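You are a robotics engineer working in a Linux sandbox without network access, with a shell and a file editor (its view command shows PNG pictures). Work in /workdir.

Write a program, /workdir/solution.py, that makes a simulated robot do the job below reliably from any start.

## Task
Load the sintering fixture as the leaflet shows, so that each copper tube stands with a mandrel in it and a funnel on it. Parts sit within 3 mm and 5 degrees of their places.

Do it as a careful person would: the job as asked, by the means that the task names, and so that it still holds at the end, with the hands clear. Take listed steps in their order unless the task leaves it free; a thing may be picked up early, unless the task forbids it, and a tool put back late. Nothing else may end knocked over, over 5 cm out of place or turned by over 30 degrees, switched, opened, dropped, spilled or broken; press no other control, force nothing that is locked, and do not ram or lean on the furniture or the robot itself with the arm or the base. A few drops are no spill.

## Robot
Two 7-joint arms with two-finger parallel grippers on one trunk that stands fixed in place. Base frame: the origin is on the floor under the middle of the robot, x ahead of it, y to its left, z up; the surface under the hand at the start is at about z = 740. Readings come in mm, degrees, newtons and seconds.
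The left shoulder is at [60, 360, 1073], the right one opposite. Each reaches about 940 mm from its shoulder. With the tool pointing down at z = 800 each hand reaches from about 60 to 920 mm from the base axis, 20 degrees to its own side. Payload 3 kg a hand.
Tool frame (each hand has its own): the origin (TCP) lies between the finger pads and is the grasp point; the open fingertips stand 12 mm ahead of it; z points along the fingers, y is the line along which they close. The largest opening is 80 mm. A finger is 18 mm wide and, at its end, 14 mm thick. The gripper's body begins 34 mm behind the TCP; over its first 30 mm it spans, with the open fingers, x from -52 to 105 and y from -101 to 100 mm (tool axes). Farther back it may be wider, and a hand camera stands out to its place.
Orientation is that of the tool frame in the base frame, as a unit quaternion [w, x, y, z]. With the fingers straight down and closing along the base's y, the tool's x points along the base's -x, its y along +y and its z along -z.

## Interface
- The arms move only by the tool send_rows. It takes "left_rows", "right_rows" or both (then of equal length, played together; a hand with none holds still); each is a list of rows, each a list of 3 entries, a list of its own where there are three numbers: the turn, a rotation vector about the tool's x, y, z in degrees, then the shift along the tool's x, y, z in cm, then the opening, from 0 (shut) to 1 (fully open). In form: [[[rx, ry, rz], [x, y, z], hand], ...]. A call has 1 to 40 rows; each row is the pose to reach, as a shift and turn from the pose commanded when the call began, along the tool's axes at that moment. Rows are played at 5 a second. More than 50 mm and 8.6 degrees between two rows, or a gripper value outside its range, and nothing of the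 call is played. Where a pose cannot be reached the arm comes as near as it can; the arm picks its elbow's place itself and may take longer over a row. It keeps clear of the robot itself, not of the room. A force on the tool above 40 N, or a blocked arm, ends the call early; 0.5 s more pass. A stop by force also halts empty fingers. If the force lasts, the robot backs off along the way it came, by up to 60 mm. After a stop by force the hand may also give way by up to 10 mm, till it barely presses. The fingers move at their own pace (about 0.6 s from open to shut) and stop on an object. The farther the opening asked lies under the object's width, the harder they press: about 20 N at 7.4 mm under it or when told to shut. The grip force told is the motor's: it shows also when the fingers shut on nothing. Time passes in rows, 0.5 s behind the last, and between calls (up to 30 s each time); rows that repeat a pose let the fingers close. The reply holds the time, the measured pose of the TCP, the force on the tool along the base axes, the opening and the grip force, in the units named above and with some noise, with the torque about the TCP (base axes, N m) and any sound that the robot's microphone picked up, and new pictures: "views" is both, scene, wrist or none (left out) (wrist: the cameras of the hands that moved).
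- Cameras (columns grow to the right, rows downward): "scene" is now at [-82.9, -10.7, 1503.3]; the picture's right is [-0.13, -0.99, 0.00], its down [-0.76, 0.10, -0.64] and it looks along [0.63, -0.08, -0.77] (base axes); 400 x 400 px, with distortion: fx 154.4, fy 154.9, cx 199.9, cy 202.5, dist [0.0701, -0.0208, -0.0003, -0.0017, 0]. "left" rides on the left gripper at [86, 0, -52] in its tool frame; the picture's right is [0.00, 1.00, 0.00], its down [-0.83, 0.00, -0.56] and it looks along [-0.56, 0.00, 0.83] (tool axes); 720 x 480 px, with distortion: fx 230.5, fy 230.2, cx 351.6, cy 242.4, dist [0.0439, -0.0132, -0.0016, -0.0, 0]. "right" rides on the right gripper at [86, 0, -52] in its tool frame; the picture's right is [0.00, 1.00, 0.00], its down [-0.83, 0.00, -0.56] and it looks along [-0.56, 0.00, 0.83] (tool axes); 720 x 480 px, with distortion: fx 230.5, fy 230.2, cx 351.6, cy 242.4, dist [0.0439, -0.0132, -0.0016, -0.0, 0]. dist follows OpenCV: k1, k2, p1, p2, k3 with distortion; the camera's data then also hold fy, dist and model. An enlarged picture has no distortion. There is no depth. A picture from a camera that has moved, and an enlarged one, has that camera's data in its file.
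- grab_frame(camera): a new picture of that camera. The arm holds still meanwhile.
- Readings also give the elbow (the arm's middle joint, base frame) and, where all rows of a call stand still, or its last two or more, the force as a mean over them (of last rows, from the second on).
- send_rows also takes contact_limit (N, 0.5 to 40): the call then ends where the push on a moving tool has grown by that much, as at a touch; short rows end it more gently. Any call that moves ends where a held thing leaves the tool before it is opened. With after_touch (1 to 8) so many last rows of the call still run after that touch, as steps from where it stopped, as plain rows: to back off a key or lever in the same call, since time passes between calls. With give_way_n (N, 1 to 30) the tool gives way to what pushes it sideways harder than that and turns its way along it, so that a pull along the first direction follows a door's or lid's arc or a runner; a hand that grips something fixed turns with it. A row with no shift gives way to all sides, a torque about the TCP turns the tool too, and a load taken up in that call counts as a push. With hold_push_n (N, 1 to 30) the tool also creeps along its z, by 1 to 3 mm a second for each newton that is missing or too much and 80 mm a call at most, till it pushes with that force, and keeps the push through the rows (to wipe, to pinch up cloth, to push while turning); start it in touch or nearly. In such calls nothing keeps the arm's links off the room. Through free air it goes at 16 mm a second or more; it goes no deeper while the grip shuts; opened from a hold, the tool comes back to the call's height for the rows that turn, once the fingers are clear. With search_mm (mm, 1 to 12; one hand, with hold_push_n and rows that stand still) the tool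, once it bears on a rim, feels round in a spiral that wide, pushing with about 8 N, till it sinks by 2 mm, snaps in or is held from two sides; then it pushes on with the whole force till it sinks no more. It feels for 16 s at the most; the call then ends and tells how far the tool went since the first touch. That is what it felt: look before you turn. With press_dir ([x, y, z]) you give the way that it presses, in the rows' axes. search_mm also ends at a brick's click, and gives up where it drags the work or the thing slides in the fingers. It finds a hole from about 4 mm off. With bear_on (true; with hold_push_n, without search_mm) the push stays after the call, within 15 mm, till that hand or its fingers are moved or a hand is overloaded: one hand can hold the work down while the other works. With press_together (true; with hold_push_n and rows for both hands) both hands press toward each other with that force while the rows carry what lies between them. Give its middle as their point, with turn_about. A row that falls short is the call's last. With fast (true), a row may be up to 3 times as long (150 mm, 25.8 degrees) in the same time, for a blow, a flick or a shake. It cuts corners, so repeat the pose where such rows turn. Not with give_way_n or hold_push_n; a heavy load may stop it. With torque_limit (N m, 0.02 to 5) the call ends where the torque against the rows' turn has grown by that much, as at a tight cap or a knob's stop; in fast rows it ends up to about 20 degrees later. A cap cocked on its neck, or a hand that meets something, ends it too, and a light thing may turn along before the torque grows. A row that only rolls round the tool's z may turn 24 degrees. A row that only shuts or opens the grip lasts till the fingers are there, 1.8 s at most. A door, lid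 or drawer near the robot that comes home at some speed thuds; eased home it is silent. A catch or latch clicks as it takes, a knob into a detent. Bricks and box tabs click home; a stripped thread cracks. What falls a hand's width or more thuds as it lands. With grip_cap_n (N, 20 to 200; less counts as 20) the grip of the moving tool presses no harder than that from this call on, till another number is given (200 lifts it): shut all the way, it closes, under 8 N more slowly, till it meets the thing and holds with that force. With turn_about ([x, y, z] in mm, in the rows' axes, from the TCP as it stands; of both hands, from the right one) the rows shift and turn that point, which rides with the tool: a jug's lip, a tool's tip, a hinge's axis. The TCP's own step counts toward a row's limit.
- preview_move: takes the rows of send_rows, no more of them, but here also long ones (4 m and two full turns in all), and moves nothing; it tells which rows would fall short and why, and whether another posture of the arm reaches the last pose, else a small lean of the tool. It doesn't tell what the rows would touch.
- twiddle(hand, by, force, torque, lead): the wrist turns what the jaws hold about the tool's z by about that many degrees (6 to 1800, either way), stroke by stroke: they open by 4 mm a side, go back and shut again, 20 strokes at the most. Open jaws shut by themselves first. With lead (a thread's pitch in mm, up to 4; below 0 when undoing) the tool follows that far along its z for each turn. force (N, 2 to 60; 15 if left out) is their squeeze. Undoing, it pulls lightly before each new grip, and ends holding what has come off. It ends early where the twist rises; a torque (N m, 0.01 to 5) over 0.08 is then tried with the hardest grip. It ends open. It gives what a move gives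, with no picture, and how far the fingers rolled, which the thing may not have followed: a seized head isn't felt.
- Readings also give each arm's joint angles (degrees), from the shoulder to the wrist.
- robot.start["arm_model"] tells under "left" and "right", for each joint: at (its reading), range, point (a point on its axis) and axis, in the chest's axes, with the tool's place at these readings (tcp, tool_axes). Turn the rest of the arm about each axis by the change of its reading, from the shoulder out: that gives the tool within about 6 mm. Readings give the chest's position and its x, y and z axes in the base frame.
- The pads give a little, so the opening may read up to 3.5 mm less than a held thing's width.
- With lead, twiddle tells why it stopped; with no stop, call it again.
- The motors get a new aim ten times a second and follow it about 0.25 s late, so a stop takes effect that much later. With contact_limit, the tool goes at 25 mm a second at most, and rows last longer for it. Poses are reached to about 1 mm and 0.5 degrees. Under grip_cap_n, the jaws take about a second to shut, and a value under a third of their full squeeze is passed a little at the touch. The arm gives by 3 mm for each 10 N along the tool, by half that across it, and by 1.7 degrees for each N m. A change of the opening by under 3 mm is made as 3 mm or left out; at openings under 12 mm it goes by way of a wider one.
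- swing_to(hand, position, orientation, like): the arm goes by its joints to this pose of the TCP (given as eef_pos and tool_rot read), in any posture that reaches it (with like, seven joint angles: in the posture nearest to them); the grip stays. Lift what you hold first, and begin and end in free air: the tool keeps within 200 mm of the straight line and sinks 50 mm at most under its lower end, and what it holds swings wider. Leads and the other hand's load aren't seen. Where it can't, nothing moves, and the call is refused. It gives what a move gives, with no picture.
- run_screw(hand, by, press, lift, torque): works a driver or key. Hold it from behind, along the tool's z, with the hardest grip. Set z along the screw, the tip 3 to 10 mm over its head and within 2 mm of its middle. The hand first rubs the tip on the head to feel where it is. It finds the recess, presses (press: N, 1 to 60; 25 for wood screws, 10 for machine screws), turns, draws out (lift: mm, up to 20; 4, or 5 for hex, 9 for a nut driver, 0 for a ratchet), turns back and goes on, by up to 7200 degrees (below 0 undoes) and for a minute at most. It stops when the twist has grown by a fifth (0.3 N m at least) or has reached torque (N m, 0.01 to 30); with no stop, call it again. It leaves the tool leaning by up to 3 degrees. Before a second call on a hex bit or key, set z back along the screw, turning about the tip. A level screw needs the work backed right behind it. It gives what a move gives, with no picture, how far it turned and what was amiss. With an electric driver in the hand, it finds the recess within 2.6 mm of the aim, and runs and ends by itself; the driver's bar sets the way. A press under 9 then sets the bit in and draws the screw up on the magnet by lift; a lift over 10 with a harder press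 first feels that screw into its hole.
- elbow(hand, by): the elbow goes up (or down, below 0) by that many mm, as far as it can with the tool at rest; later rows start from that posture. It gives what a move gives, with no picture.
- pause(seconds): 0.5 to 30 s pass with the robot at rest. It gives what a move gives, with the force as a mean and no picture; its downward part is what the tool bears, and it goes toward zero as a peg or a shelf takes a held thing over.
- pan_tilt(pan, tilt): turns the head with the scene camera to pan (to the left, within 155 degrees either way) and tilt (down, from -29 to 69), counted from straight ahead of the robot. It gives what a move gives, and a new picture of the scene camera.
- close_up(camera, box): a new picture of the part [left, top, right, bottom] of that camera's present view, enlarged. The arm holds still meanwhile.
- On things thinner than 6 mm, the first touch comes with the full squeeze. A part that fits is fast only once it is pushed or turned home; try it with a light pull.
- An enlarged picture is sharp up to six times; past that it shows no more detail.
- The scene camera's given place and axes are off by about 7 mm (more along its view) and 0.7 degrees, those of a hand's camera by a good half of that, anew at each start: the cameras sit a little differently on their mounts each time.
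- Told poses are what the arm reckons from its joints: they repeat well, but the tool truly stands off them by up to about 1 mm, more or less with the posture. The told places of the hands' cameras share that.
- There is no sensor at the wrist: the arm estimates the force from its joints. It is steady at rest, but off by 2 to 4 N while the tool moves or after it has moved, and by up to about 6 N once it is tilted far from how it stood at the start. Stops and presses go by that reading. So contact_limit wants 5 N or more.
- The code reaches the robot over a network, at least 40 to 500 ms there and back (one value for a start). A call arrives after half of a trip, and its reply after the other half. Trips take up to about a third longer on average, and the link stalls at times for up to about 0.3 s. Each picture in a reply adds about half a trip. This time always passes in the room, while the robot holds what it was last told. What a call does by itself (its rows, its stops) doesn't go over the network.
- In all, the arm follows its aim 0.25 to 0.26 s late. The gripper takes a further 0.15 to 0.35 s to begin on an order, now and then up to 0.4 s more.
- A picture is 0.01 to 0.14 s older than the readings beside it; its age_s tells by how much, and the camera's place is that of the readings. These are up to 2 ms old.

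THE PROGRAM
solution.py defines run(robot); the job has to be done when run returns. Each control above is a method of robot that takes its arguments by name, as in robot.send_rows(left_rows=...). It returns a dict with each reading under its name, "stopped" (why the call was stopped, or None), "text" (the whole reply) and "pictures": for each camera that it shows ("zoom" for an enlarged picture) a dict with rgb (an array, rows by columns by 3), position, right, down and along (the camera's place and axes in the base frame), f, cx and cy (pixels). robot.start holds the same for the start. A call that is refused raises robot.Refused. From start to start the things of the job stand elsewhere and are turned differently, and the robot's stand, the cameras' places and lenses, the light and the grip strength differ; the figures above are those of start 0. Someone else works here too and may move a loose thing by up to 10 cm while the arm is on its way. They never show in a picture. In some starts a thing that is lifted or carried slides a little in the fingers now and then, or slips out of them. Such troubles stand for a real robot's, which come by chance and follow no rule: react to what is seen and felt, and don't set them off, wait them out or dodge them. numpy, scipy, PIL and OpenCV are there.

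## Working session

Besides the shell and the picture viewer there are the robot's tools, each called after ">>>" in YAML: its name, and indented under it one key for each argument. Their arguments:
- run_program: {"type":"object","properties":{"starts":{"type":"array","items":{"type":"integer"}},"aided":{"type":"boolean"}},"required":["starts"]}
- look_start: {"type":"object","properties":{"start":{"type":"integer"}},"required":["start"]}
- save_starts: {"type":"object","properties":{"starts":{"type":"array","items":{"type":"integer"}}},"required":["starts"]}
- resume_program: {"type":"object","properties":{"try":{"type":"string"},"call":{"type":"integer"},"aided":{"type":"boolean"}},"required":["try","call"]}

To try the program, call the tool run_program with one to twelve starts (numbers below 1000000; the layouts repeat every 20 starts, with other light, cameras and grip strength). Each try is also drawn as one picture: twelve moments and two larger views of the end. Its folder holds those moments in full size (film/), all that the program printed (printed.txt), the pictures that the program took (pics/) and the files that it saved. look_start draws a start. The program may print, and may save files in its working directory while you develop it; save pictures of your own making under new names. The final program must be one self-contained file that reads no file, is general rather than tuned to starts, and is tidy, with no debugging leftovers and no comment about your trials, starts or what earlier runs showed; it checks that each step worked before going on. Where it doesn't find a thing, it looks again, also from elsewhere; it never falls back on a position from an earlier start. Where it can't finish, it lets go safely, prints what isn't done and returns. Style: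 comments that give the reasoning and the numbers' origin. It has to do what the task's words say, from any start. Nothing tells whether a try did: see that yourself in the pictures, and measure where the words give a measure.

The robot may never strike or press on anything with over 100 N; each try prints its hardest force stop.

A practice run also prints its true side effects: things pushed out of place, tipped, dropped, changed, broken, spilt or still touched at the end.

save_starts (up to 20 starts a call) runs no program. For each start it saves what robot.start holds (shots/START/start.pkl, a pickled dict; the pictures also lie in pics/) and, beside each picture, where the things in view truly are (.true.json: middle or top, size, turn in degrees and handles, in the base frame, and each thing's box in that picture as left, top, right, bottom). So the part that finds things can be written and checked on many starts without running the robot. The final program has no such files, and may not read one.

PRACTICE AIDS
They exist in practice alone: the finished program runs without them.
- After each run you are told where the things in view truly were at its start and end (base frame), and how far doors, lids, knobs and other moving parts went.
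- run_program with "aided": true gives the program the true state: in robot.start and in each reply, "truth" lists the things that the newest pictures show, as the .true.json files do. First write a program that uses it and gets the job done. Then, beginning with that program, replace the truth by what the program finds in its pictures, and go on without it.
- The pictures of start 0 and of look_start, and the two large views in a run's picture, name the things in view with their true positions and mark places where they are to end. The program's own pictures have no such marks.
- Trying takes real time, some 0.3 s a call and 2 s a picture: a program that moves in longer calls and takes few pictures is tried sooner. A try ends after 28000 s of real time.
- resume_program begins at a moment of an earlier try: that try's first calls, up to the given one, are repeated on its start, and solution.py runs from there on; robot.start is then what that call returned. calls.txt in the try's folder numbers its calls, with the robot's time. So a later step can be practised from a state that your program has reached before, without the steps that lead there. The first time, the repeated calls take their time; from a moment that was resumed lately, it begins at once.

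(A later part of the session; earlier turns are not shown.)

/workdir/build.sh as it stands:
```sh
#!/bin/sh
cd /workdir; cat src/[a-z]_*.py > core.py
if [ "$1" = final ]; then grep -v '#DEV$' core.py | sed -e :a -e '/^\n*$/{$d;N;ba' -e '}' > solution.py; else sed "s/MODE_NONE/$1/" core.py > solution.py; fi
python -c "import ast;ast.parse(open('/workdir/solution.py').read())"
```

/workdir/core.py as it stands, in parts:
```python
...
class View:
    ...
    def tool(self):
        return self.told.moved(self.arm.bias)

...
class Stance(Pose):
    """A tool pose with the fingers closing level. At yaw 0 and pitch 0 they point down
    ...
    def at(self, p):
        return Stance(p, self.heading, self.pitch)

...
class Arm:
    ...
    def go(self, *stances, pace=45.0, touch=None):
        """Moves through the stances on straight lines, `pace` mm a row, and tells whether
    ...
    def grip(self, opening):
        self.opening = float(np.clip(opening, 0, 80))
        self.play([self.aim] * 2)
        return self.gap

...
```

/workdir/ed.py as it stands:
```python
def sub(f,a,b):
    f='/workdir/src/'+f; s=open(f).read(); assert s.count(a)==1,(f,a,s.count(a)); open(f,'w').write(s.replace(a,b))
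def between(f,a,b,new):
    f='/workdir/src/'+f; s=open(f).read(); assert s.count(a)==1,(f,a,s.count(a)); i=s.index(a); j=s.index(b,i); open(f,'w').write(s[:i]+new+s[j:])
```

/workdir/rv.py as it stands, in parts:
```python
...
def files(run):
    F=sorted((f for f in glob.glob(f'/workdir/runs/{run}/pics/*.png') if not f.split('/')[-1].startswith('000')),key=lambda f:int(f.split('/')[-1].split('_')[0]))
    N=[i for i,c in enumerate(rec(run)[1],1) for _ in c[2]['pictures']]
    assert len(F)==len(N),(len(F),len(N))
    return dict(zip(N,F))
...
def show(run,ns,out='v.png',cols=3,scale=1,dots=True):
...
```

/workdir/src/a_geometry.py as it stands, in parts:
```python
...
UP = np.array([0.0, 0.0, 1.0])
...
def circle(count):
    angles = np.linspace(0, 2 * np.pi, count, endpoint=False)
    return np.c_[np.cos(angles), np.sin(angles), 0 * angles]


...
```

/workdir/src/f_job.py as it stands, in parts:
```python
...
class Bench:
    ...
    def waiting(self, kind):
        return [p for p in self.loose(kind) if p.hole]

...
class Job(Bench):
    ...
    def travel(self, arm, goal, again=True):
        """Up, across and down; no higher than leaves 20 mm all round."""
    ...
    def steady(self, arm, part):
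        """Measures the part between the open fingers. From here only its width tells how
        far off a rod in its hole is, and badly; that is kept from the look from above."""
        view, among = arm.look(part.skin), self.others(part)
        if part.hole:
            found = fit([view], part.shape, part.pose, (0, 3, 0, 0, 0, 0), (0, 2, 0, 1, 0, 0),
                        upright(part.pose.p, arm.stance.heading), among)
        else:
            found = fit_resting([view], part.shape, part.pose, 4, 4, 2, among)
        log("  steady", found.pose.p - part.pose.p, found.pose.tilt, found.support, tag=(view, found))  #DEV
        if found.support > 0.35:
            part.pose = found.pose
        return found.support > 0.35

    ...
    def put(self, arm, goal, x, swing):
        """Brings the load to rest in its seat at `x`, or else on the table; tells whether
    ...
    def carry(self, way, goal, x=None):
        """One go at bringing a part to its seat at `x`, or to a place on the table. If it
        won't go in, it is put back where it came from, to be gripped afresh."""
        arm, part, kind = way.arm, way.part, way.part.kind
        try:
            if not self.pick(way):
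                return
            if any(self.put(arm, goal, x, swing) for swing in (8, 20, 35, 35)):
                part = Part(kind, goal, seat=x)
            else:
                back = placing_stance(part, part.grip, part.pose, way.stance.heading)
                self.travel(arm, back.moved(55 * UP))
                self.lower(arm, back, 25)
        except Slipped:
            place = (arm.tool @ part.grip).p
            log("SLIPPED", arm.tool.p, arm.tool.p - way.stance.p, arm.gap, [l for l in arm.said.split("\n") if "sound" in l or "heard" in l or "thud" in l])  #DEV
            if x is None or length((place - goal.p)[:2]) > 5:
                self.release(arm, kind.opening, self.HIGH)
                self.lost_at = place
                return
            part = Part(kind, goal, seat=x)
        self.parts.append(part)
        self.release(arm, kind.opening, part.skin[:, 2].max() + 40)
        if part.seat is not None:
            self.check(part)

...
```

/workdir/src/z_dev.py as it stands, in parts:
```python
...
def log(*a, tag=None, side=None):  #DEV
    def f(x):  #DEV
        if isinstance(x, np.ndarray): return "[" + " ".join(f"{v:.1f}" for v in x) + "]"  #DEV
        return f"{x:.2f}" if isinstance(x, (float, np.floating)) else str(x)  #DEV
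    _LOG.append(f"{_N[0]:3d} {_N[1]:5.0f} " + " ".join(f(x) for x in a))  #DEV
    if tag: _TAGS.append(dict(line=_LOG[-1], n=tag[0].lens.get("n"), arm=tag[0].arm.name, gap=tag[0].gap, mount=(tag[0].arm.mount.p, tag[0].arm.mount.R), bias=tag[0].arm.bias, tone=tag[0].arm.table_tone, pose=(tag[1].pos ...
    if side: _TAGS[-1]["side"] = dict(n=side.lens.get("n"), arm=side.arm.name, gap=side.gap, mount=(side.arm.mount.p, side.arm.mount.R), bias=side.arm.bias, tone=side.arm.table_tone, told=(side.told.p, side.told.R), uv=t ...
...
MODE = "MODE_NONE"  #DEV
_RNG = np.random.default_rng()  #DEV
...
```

```bash
cd /workdir && python - <<'E'
from ed import *
sub('f_job.py','(0, 3, 0, 0, 0, 0), (0, 2, 0, 1, 0, 0),','(0, 3, 1.5, 0, 0, 0), (0.3, 2, 1, 1, 0, 0),')
sub('f_job.py','''            if any(self.put(arm, goal, x, swing)''','''            inject_drop(self, arm, part, goal)  #DEV
            if any(self.put(arm, goal, x, swing)''')
open('src/z_dev.py','a').write('''_DROPPED = set()  #DEV
def inject_drop(job, arm, part, goal):  #DEV
    if "DROP" not in MODE or part.kind.name[0] not in MODE or part.kind in _DROPPED or (part.kind.stand and _RNG.random() < 0.4 and job.waiting(part.kind)): return  #DEV
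    _DROPPED.add(part.kind); s = arm.stance  #DEV
    if _RNG.random() < 0.65: arm.go(Stance(s.p + 5 * circle(12)[_RNG.integers(12)], s.heading, s.pitch + _RNG.uniform(-6, 6)))  #DEV
    else: job.travel(arm, s.at(s.p + _RNG.uniform(0.3, 0.6) * (goal.p - s.p) * [1, 1, 0] + 60 * UP))  #DEV
    log("DROP", part.kind.name, arm.tool.p, arm.tool.p - s.p); arm.grip(part.kind.width + 8); arm.grip(0); raise Slipped  #DEV
''')
E
sh build.sh DROPpgtmf; tail -5 src/z_dev.py | cut -c1-60
```

```text
    if "DROP" not in MODE or part.kind.name[0] not in MODE o
    _DROPPED.add(part.kind); s = arm.stance  #DEV
    if _RNG.random() < 0.65: arm.go(Stance(s.p + 5 * circle(
    else: job.travel(arm, s.at(s.p + _RNG.uniform(0.3, 0.6) 
    log("DROP", part.kind.name, arm.tool.p, arm.tool.p - s.p
```

>>> run_program:
  starts: [31,34,36,38]

```text
start 31: the program ran to its end; ended at 213 s after 101 calls; force stops 0; side effects: none; picture: runs/019_start31/film.png
truly, at the start (base frame, mm): ceramic post middle [590.0, 266.0, 792.0], turned -116.0 degrees; ceramic post middle [571.0, 227.0, 792.0], turned -116.0 degrees; guide bar middle [492.0, 77.0, 746.0], turned 93.0 degrees; swaged tube middle [721.0, 287.0, 801.0], turned -87.0 degrees; swaged tube middle [724.0, 243.0, 801.0], turned -87.0 degrees; swaged tube middle [726.0, 199.0, 801.0], turned -87.0 degrees; steel mandrel middle [667.0, -175.0, 813.0], turned -60.0 degrees; steel mandrel middle [688.0, -213.0, 813.0], turned -60.0 degrees; steel mandrel middle [710.0, -251.0, 813.0], turned -60.0 degrees; powder funnel middle [492.0, -128.0, 765.0], turned -81.0 degrees; powder funnel middle [582.0, -274.0, 765.0], turned -177.0 degrees; powder funnel middle [568.0, -145.0, 765.0], turned 119.0 degrees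; post stand middle [580.0, 247.0, 755.0], turned -116.0 degrees; mandrel stand middle [688.0, -213.0, 755.0], turned -60.0 degrees; tube stand middle [724.0, 243.0, 755.0], turned -87.0 degrees
truly, at the end (base frame, mm): ceramic post middle [415.0, 315.0, 749.0], turned -21.0 degrees; ceramic post middle [660.0, -95.0, 791.0], turned -56.0 degrees; guide bar middle [492.0, 77.0, 746.0], turned 93.0 degrees; swaged tube middle [721.0, 287.0, 801.0], turned -87.0 degrees; swaged tube middle [724.0, 243.0, 801.0], turned -87.0 degrees; swaged tube middle [726.0, 199.0, 801.0], turned -87.0 degrees; steel mandrel middle [667.0, -175.0, 813.0], turned -60.0 degrees; steel mandrel middle [688.0, -213.0, 813.0], turned -60.0 degrees; steel mandrel middle [710.0, -251.0, 813.0], turned -60.0 degrees; powder funnel middle [492.0, -128.0, 765.0], turned -81.0 degrees; powder funnel middle [582.0, -274.0, 765.0], turned -177.0 degrees; powder funnel middle [568.0, -145.0, 765.0], turned 119.0 degrees
Not finished: the hand can't get at a post. Not put in: 1 x post, 1 x guide bar, 3 x tube, 3 x mandrel, 3 x funnel.

start 34: the program ran to its end; ended at 255 s after 123 calls; force stops 0; side effects: none; picture: runs/019_start34/film.png
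truly, at the start (base frame, mm): ceramic post middle [484.0, 186.0, 792.0], turned -124.0 degrees; ceramic post middle [459.0, 149.0, 792.0], turned -124.0 degrees; guide bar middle [469.0, -48.0, 746.0], turned 130.0 degrees; swaged tube middle [600.0, 225.0, 801.0], turned -81.0 degrees; swaged tube middle [607.0, 182.0, 801.0], turned -81.0 degrees; swaged tube middle [613.0, 138.0, 801.0], turned -81.0 degrees; steel mandrel middle [693.0, -148.0, 813.0], turned -102.0 degrees; steel mandrel middle [684.0, -191.0, 813.0], turned -102.0 degrees; steel mandrel middle [675.0, -234.0, 813.0], turned -102.0 degrees; powder funnel middle [584.0, -336.0, 765.0], turned -97.0 degrees; powder funnel middle [491.0, -376.0, 765.0], turned 13.0 degrees; powder funnel middle [498.0, -445.0, 765.0], turned -64.0 degrees; tube stand middle [607.0, 182.0, 755.0], turned -81.0 degrees; mandrel stand middle [684.0, -191.0, 755.0], turned -102.0 degrees; post stand middle [471.0, 168.0, 755.0], turned -124.0 degrees; sintering leaflet middle [857.0, -99.0, 873.0], turned -94.0 degrees
truly, at the end (base frame, mm): ceramic post middle [610.0, -145.0, 791.0], turned -169.0 degrees; ceramic post middle [430.0, 403.0, 749.0], turned 85.0 degrees; guide bar middle [469.0, -48.0, 746.0], turned 130.0 degrees; swaged tube middle [600.0, 225.0, 801.0], turned -81.0 degrees; swaged tube middle [607.0, 182.0, 801.0], turned -81.0 degrees; swaged tube middle [613.0, 138.0, 801.0], turned -81.0 degrees; steel mandrel middle [693.0, -148.0, 813.0], turned -102.0 degrees; steel mandrel middle [684.0, -191.0, 813.0], turned -102.0 degrees; steel mandrel middle [675.0, -234.0, 813.0], turned -102.0 degrees; powder funnel middle [584.0, -336.0, 765.0], turned -97.0 degrees; powder funnel middle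 [491.0, -376.0, 765.0], turned 13.0 degrees; powder funnel middle [498.0, -445.0, 765.0], turned -64.0 degrees
Not finished: the hand can't get at a post. Not put in: 1 x post, 1 x guide bar, 3 x tube, 3 x mandrel, 3 x funnel.

start 36: the program ran to its end; ended at 420 s after 217 calls; force stops 0; side effects: sin post1 on the floor; picture: runs/019_start36/film.png
truly, at the start (base frame, mm): ceramic post middle [540.0, 385.0, 792.0], turned -72.0 degrees; ceramic post middle [554.0, 344.0, 792.0], turned -72.0 degrees; guide bar middle [507.0, 159.0, 746.0], turned -141.0 degrees; swaged tube middle [734.0, 350.0, 801.0], turned -115.0 degrees; swaged tube middle [716.0, 310.0, 801.0], turned -115.0 degrees; swaged tube middle [697.0, 270.0, 801.0], turned -115.0 degrees; steel mandrel middle [594.0, -102.0, 813.0], turned -59.0 degrees; steel mandrel middle [617.0, -140.0, 813.0], turned -59.0 degrees; steel mandrel middle [640.0, -177.0, 813.0], turned -59.0 degrees; powder funnel middle [733.0, -17.0, 765.0], turned 0.0 degrees; powder funnel middle [504.0, -354.0, 765.0], turned 39.0 degrees; powder funnel middle [772.0, -161.0, 765.0], turned 129.0 degrees; post stand middle [547.0, 365.0, 755.0], turned -72.0 degrees; tube stand middle [716.0, 310.0, 755.0], turned -115.0 degrees
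truly, at the end (base frame, mm): ceramic post middle [660.0, -45.0, 791.0], turned -178.0 degrees; ceramic post middle [234.0, 350.0, 9.0], turned -65.0 degrees; guide bar middle [507.0, 159.0, 746.0], turned -141.0 degrees; swaged tube middle [734.0, 350.0, 801.0], turned -115.0 degrees; swaged tube middle [716.0, 310.0, 801.0], turned -115.0 degrees; swaged tube middle [697.0, 270.0, 801.0], turned -115.0 degrees; steel mandrel middle [594.0, -102.0, 813.0], turned -59.0 degrees; steel mandrel middle [617.0, -140.0, 813.0], turned -59.0 degrees; steel mandrel middle [640.0, -177.0, 813.0], turned -59.0 degrees; powder funnel middle [719.0, -20.0, 765.0], turned -51.0 degrees; powder funnel middle [504.0, -354.0, 765.0], turned 39.0 degrees; powder funnel middle [772.0, -161.0, 765.0], turned 129.0 degrees; post stand middle [547.0, 364.0, 755.0], turned -72.0 degrees
Not finished: a post can't be found. Not put in: 1 x post, 1 x guide bar, 3 x tube, 3 x mandrel, 3 x funnel.

start 38: the program ran to its end; ended at 393 s after 197 calls; force stops 0; side effects: none; picture: runs/019_start38/film.png
truly, at the start (base frame, mm): ceramic post middle [635.0, 301.0, 792.0], turned -93.0 degrees; ceramic post middle [633.0, 258.0, 792.0], turned -93.0 degrees; guide bar middle [542.0, 117.0, 746.0], turned -37.0 degrees; swaged tube middle [748.0, 296.0, 801.0], turned -75.0 degrees; swaged tube middle [760.0, 253.0, 801.0], turned -75.0 degrees; swaged tube middle [771.0, 211.0, 801.0], turned -75.0 degrees; steel mandrel middle [631.0, -246.0, 813.0], turned -75.0 degrees; steel mandrel middle [643.0, -289.0, 813.0], turned -75.0 degrees; steel mandrel middle [654.0, -331.0, 813.0], turned -75.0 degrees; powder funnel middle [624.0, -175.0, 765.0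], turned 28.0 degrees; powder funnel middle [600.0, -94.0, 765.0], turned 69.0 degrees; powder funnel middle [532.0, -126.0, 765.0], turned -156.0 degrees; post stand middle [634.0, 280.0, 755.0], turned -93.0 degrees; mandrel stand middle [643.0, -289.0, 755.0], turned -75.0 degrees; tube stand middle [760.0, 253.0, 755.0], turned -75.0 degrees
truly, at the end (base frame, mm): ceramic post middle [442.0, 302.0, 749.0], turned -180.0 degrees; ceramic post middle [710.0, -145.0, 791.0], turned -18.0 degrees; guide bar middle [542.0, 117.0, 746.0], turned -37.0 degrees; swaged tube middle [748.0, 296.0, 801.0], turned -75.0 degrees; swaged tube middle [760.0, 253.0, 801.0], turned -75.0 degrees; swaged tube middle [771.0, 211.0, 801.0], turned -75.0 degrees; steel mandrel middle [631.0, -246.0, 813.0], turned -75.0 degrees; steel mandrel middle [643.0, -289.0, 813.0], turned -75.0 degrees; steel mandrel middle [654.0, -331.0, 813.0], turned -75.0 degrees; powder funnel middle [624.0, -175.0, 765.0], turned 28.0 degrees; powder funnel middle [600.0, -94.0, 765.0], turned 69.0 degrees; powder funnel middle [532.0, -126.0, 765.0], turned -156.0 degrees
Not finished: a post can't be found. Not put in: 1 x post, 1 x guide bar, 3 x tube, 3 x mandrel, 3 x funnel.
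```

```bash
cd /workdir; for s in 31 34 36 38; do echo == $s; awk '/DROP/{f=1} f' runs/019_start$s/log.txt | grep -v "swing\|stand?\|still?\| seat \|tube top" | awk '!/loose\?/ || $NF>0.3' | cut -c1-4,10-120 | head -34; done
```

```text
== 31
 61  DROP post [593.3 270.6 855.5] [2.6 4.0 0.5]
 63  SLIPPED [593.3 270.7 855.5] [3.9 5.0 46.7] 0.00 []
 71  stand post 1.17 [580.3 245.4 740.0] 1
 71    loose? post [874.9 179.5 749.2] 89.50 81.40 0.41 0.41
 71    loose? post [874.8 178.6 749.1] 90.23 -98.95 0.40 0.40
 71    loose? post [903.5 557.8 749.1] 88.02 74.77 0.39 0.33
 71    loose? post [927.7 503.9 778.3] 91.03 35.99 0.31 0.31
 71    loose? post [924.9 501.5 778.2] 88.57 -143.20 0.32 0.32
 71    loose? post [924.6 501.3 778.3] 88.48 -143.26 0.32 0.32
 79  stand post 1.13 [579.9 245.7 740.1] 1
 79    loose? post [935.5 521.7 749.4] 88.91 79.43 0.39 0.39
 79    loose? post [936.0 542.1 749.4] 89.28 77.81 0.40 0.40
 79    loose? post [933.2 551.6 749.0] 90.36 -101.16 0.42 0.42
 79    loose? post [912.4 502.6 778.3] 91.21 85.41 0.36 0.34
 79    loose? post [911.2 501.3 777.9] 90.24 -97.76 0.35 0.33
 79    loose? post [913.3 540.6 777.3] 90.44 92.71 0.38 0.38
 79    loose? post [913.5 537.9 777.7] 89.80 -86.92 0.40 0.40
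 79    loose? post [910.0 -457.2 778.4] 89.89 101.05 0.48 0.48
 79    loose? post [906.8 -441.9 778.0] 89.58 -75.23 0.38 0.38
 79  found post [910.0 -457.2 778.4] 89.89 0.48
 79  pick post left 1.84 [570.3 225.9 809.1] -150.00 12.00 32
 83    stand [0.7 0.0 0.4] 0.74
 83    sight [0.2 0.1 0.3] 0.75
 86    steady [0.1 0.4 0.1] 0.15 0.74
 87    grip 17.60 [12.3 -0.0 55.6] [-0.7 -0.6 -0.9]
 88   put -95.00 0.84 -90.00 12.23
 93    hand  [0.8 -0.5 -0.1] 0.69 [0.8 -0.5 -0.1] 0.69 [71.9 69.2 62.8]
 95    down 0.65 [0.4 -0.2 0.6] [-1.8 0.6 0.3]
 98    check [-0.1 0.9 1.3] 0.29 0.81 0.81
 98  shift post inf inf [445.5 -321.0 749.0]
== 34
 75  DROP post [462.7 147.7 855.0] [4.3 -2.5 0.4]
 77  SLIPPED [462.6 147.8 855.1] [3.9 -2.2 45.7] 6.60 []
 85  stand post 0.95 [471.0 167.7 739.9] 0
 85    loose? post [582.3 89.7 748.0] 90.18 81.01 0.33 0.33
 85    loose? post [584.5 89.8 748.1] 89.07 -95.62 0.33 0.33
 85    loose? post [874.2 455.9 778.8] 89.97 42.97 0.39 0.39
 85    loose? post [872.8 454.3 778.7] 90.54 -135.34 0.34 0.34
 85    loose? post [858.0 465.0 778.0] 91.03 -104.42 0.36 0.36
 98  stand post 0.93 [471.0 167.5 739.9] 0
 98    loose? post [857.7 454.5 778.1] 92.97 95.37 0.32 0.32
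120  stand post 0.88 [470.8 167.5 739.7] 0
120    loose? post [860.9 453.8 778.0] 88.40 81.75 0.38 0.38
120    loose? post [859.8 462.3 778.7] 90.26 -99.90 0.41 0.41
120    loose? post [862.5 -515.5 777.3] 90.28 100.25 0.40 0.40
120    loose? post [864.6 -520.4 776.9] 89.80 -78.76 0.45 0.45
120    loose? post [863.0 -518.0 777.2] 91.96 99.68 0.42 0.42
120    loose? post [864.6 -520.5 776.9] 89.75 -78.72 0.45 0.45
120  found post [864.6 -520.4 776.9] 89.80 0.45
120  shift post inf inf [414.9 -270.0 749.0]
== 36
 56  DROP funnel [730.7 -13.8 831.4] [-2.1 4.1 -0.3]
 58  SLIPPED [730.7 -13.7 831.4] [-3.7 4.1 45.5] 0.00 []
 66    loose? funnel [719.8 -20.8 765.0] 0.00 None 0.53 0.53
 66  found funnel [719.8 -20.8 765.0] 0.00 0.53
 66  pick post left 1.85 [552.9 341.7 809.0] -30.00 -12.00 32
 75    stand [1.1 1.4 0.8] 0.71
 75    sight [-0.1 0.0 0.3] 0.70
 78    steady [0.1 -0.1 -0.1] 0.10 0.75
 79    grip 17.60 [-12.1 -0.0 56.2] [-1.4 -0.7 0.2]
 81  DROP post [557.7 346.0 854.7] [3.8 3.0 -0.4]
 83  SLIPPED [557.8 345.9 854.7] [4.9 4.3 45.8] 6.70 []
 91  stand post 1.19 [546.9 363.6 740.2] 1
 91    loose? post [852.1 315.6 749.4] 90.58 84.81 0.34 0.34
 91    loose? post [852.0 316.0 749.4] 89.21 -95.99 0.33 0.33
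 91    loose? post [848.9 263.9 749.0] 90.70 84.95 0.43 0.43
 91    loose? post [848.1 253.6 749.0] 89.30 -96.24 0.37 0.37
 91    loose? post [822.1 257.4 749.0] 90.64 82.56 0.32 0.32
 91    loose? post [822.0 257.7 749.0] 89.10 -97.33 0.33 0.33
 91    loose? post [852.8 316.3 749.0] 90.82 84.86 0.32 0.32
 91    loose? post [851.8 306.6 749.3] 89.11 -96.75 0.40 0.40
 91    loose? post [808.6 266.9 778.4] 90.57 84.70 0.37 0.37
 91    loose? post [809.3 265.5 778.1] 89.44 -96.37 0.36 0.36
 91    loose? post [904.0 552.8 778.1] 92.34 95.73 0.34 0.34
 99  stand post 1.09 [546.8 363.5 740.0] 1
121  stand post 1.09 [546.6 362.8 740.2] 1
121    loose? post [897.0 553.9 748.2] 89.44 90.71 0.32 0.32
121    loose? post [898.9 550.1 748.7] 89.52 -89.53 0.32 0.32
121    loose? post [911.3 560.8 777.9] 89.72 80.05 0.38 0.38
121    loose? post [910.5 560.8 777.9] 90.33 -100.55 0.42 0.42
121    loose? post [911.8 550.0 777.9] 89.37 83.72 0.33 0.33
121    loose? post [912.3 -404.1 778.0] 92.12 97.79 0.39 0.39
121    loose? post [912.3 -403.8 777.5] 90.12 -80.16 0.40 0.40
147  stand post 1.05 [546.8 362.9 739.9] 1
147    loose? post [920.2 555.8 778.6] 90.75 -124.62 0.32 0.32
== 38
 61  DROP post [638.5 306.2 855.2] [2.3 3.7 -0.1]
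 63  SLIPPED [638.6 306.2 855.2] [4.3 4.9 46.3] 0.00 []
 71  stand post 1.15 [634.4 279.7 740.1] 1
 71    loose? post [611.7 -217.2 749.0] 89.70 80.48 0.43 0.43
 71    loose? post [611.2 -218.8 749.0] 90.11 -99.41 0.40 0.40
 71    loose? post [603.1 -186.5 778.0] 90.20 95.19 0.38 0.38
 71    loose? post [602.8 -183.9 778.0] 90.16 -85.13 0.37 0.37
 71    loose? post [957.7 449.8 777.9] 89.87 -102.74 0.34 0.34
 71    loose? post [858.2 189.4 778.0] 90.21 64.90 0.34 0.34
 71    loose? post [860.0 189.6 778.2] 89.29 -111.80 0.37 0.37
 79  stand post 1.17 [634.2 279.7 740.0] 1
 79    loose? post [984.4 541.4 778.1] 88.94 -146.45 0.33 0.33
 79    loose? post [960.4 464.7 777.2] 89.35 81.63 0.35 0.35
 79    loose? post [959.8 455.6 777.7] 90.51 -101.40 0.31 0.31
 79    loose? post [713.7 -597.3 777.9] 89.45 -1.26 0.38 0.38
 79    loose? post [707.1 -599.6 778.0] 90.18 179.69 0.44 0.44
101  stand post 1.16 [634.1 279.6 739.7] 1
101    loose? post [956.0 -611.7 747.5] 89.55 -89.60 0.32 0.32
127  stand post 1.07 [634.0 279.8 739.6] 1
127    loose? post [985.5 -488.6 777.1] 89.52 166.58 0.34 0.34
127    loose? post [958.5 467.2 777.9] 90.57 -99.53 0.36 0.36
127  pick post left 3.84 [632.9 257.8 808.6] -135.00 24.00 32
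131    stand [0.9 0.4 1.2] 0.72
131    sight [0.2 0.2 0.4] 0.73
134    steady [-0.2 0.1 -0.2] 0.04 0.75
135    grip 17.50 [24.0 -0.0 52.1] [-0.6 -2.3 -0.5]
136   put -95.00 2.44 -60.00 24.21
141    hand  [1.0 -0.1 -0.1] 0.61 [1.0 -0.1 -0.1] 0.61 [55.7 63.4 72.1]
143    down 0.62 [-0.1 0.0 0.6] [1.5 -0.4 -0.5]
146    check [-1.1 0.4 1.0] 0.08 0.78 0.78
168  stand post 0.99 [633.9 279.5 739.9] 0
168    loose? post [962.8 -515.1 777.2] 92.36 99.87 0.39 0.39
168    loose? post [962.2 -507.0 778.5] 86.29 -78.83 0.40 0.40
194  stand post 0.91 [634.0 279.7 739.6] 0
```

```bash
cd /workdir && python -c "
import rv,cv2,numpy as np
o=[]
for r in ('019_start31','019_start34','019_start38'):
    n0=int([l for l in open(f'runs/{r}/log.txt') if 'SLIPPED' in l][0].split()[0]); N=[k for k in rv.files(r) if k>n0]; print(N[:8])
    rv.show(r,[N[0],N[2],N[4]],cols=3,scale=.9,dots=False); o.append(cv2.imread('v.png'))
cv2.imwrite('v.png',np.vstack(o))"
```

```text
[67, 69, 71, 73, 75, 77, 79, 81]
[81, 83, 85, 87, 89, 91, 98, 105]
[67, 69, 71, 73, 75, 77, 79, 86]
```

View /workdir/v.png

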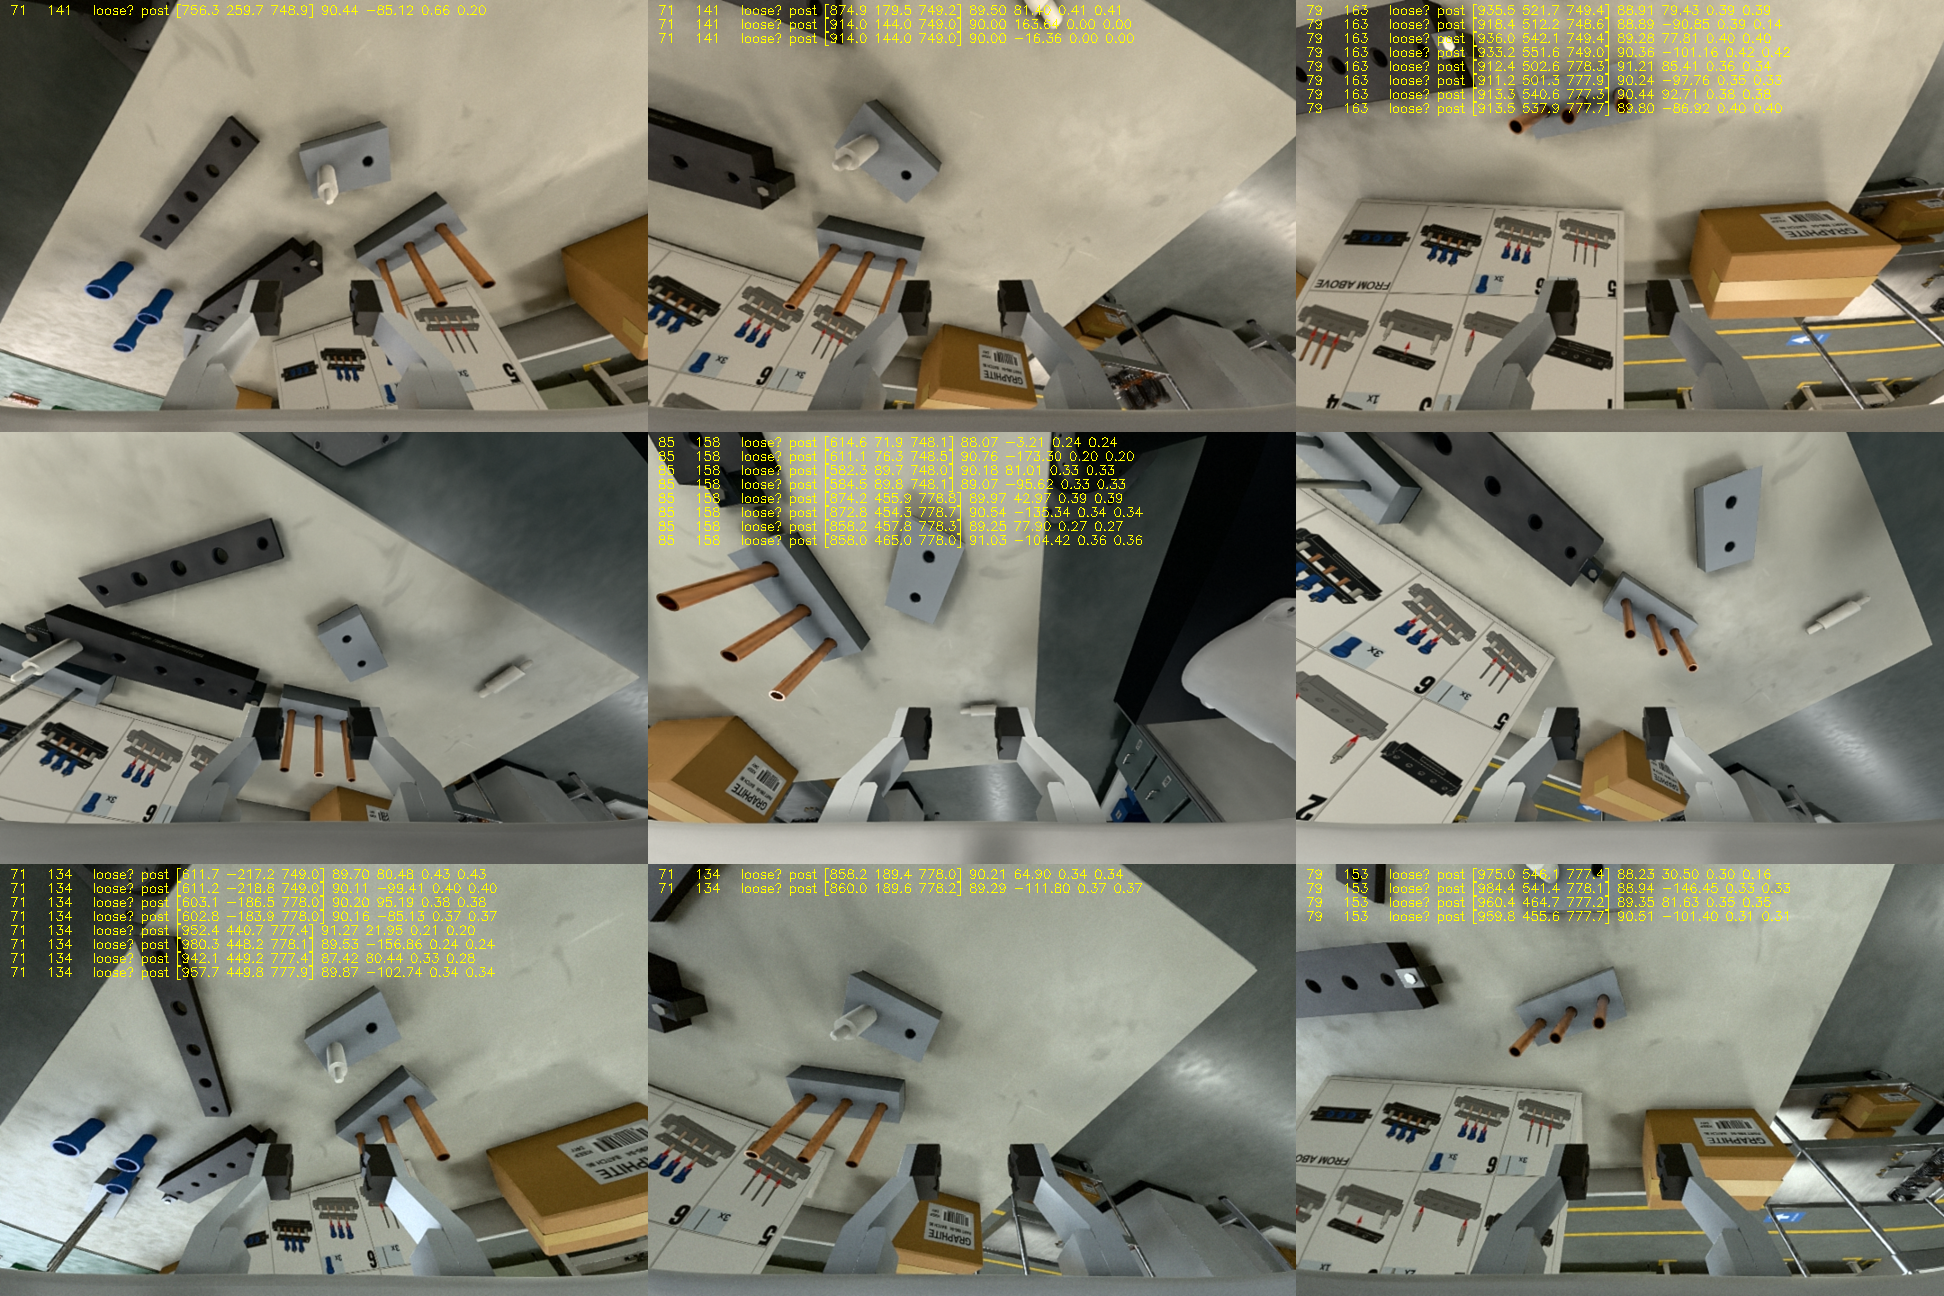

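```bash
cd /workdir && cat replay.py fr.py
```

```text
"""Replays a recording against the current code, as long as the calls agree in kind."""
import rv,sys,time,core,numpy as np
class End(Exception): pass
class Robot:
    Refused=KeyError
    def __init__(s,run,upto): s.run=run; s.start,s.calls,_=rv.rec(run); s.i=0; s.upto=upto
    def __getattr__(s,name):
        def call(**k):
            if s.i>=min(s.upto,len(s.calls)) or s.calls[s.i][0]!=name: raise End
            r=s.calls[s.i][2]; s.i+=1; core._N[0]=s.i
            return {**r,'pictures':{c:{**p,'n':s.i,'rgb':rv.pic(s.run,s.i)[:,:,::-1].copy()} for c,p in r['pictures'].items()}}
        return call
def job(run,upto=999):
    core._LOG.clear(); core._TAGS.clear(); j=core.Job(Robot(run,upto))
    try: j.work()
    except End: pass
    except core.GiveUp as e: print(e)
    return j
if __name__=='__main__':
    import resource
    for run in sys.argv[2:]:
        t=time.time(); job(run,int(sys.argv[1])); print(run,round(time.time()-t),'s',resource.getrusage(0).ru_maxrss//1024,'MB'); print('\n'.join(core._LOG))
import sys,re
for l in sys.stdin:
    l=l.rstrip()
    if 'stand?' in l:
        m=re.search(r'stand\? (\w+) (\[.*?\]) ([\d.]+) \[(.*)\]',l); s=[float(x) for x in m[4].split()]
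        if max(s)>28: print('    ?',m[1],m[2],m[3],[round(x) for x in s])
    elif 'loose?' in l or ' cal ' in l or ' base ' in l or ' stand ' in l: pass
    elif 'found' in l: print('   F',l.split()[3],l.split()[-1],end='')
    else: print(l[9:] if l[0]==' ' else l)
```

```bash
cd /workdir && ls && cat build.sh && wc -l src/*.py
```

```text
an.py
base2.py
base_dev.py
build.sh
cal.pkl
core.py
dev.py
ds.py
ed.py
fit0.py
fit1.py
fr.py
lg.sh
off.py
pics
q.py
replay.py
runs
rv.py
sheet.py
shots
solution.py
src
src_v1
start0
t1.py
t10.py
t11.py
t12.py
t13.py
t14.py
t15.py
t16.py
t17.py
t18.py
t19.py
t2.py
t20.py
t21.py
t3.py
t4.py
t5.py
t6.py
t7.py
t8.py
t9.py
v.png
v2.png
x.pkl
#!/bin/sh
cd /workdir; cat src/[a-z]_*.py > core.py
if [ "$1" = final ]; then grep -v '#DEV$' core.py | sed -e :a -e '/^\n*$/{$d;N;ba' -e '}' > solution.py; else sed "s/MODE_NONE/$1/" core.py > solution.py; fi
python -c "import ast;ast.parse(open('/workdir/solution.py').read())"
  292 src/a_geometry.py
  306 src/b_vision.py
  123 src/c_survey.py
  176 src/d_arm.py
  193 src/e_plan.py
  597 src/f_job.py
   43 src/z_dev.py
 1730 total
```

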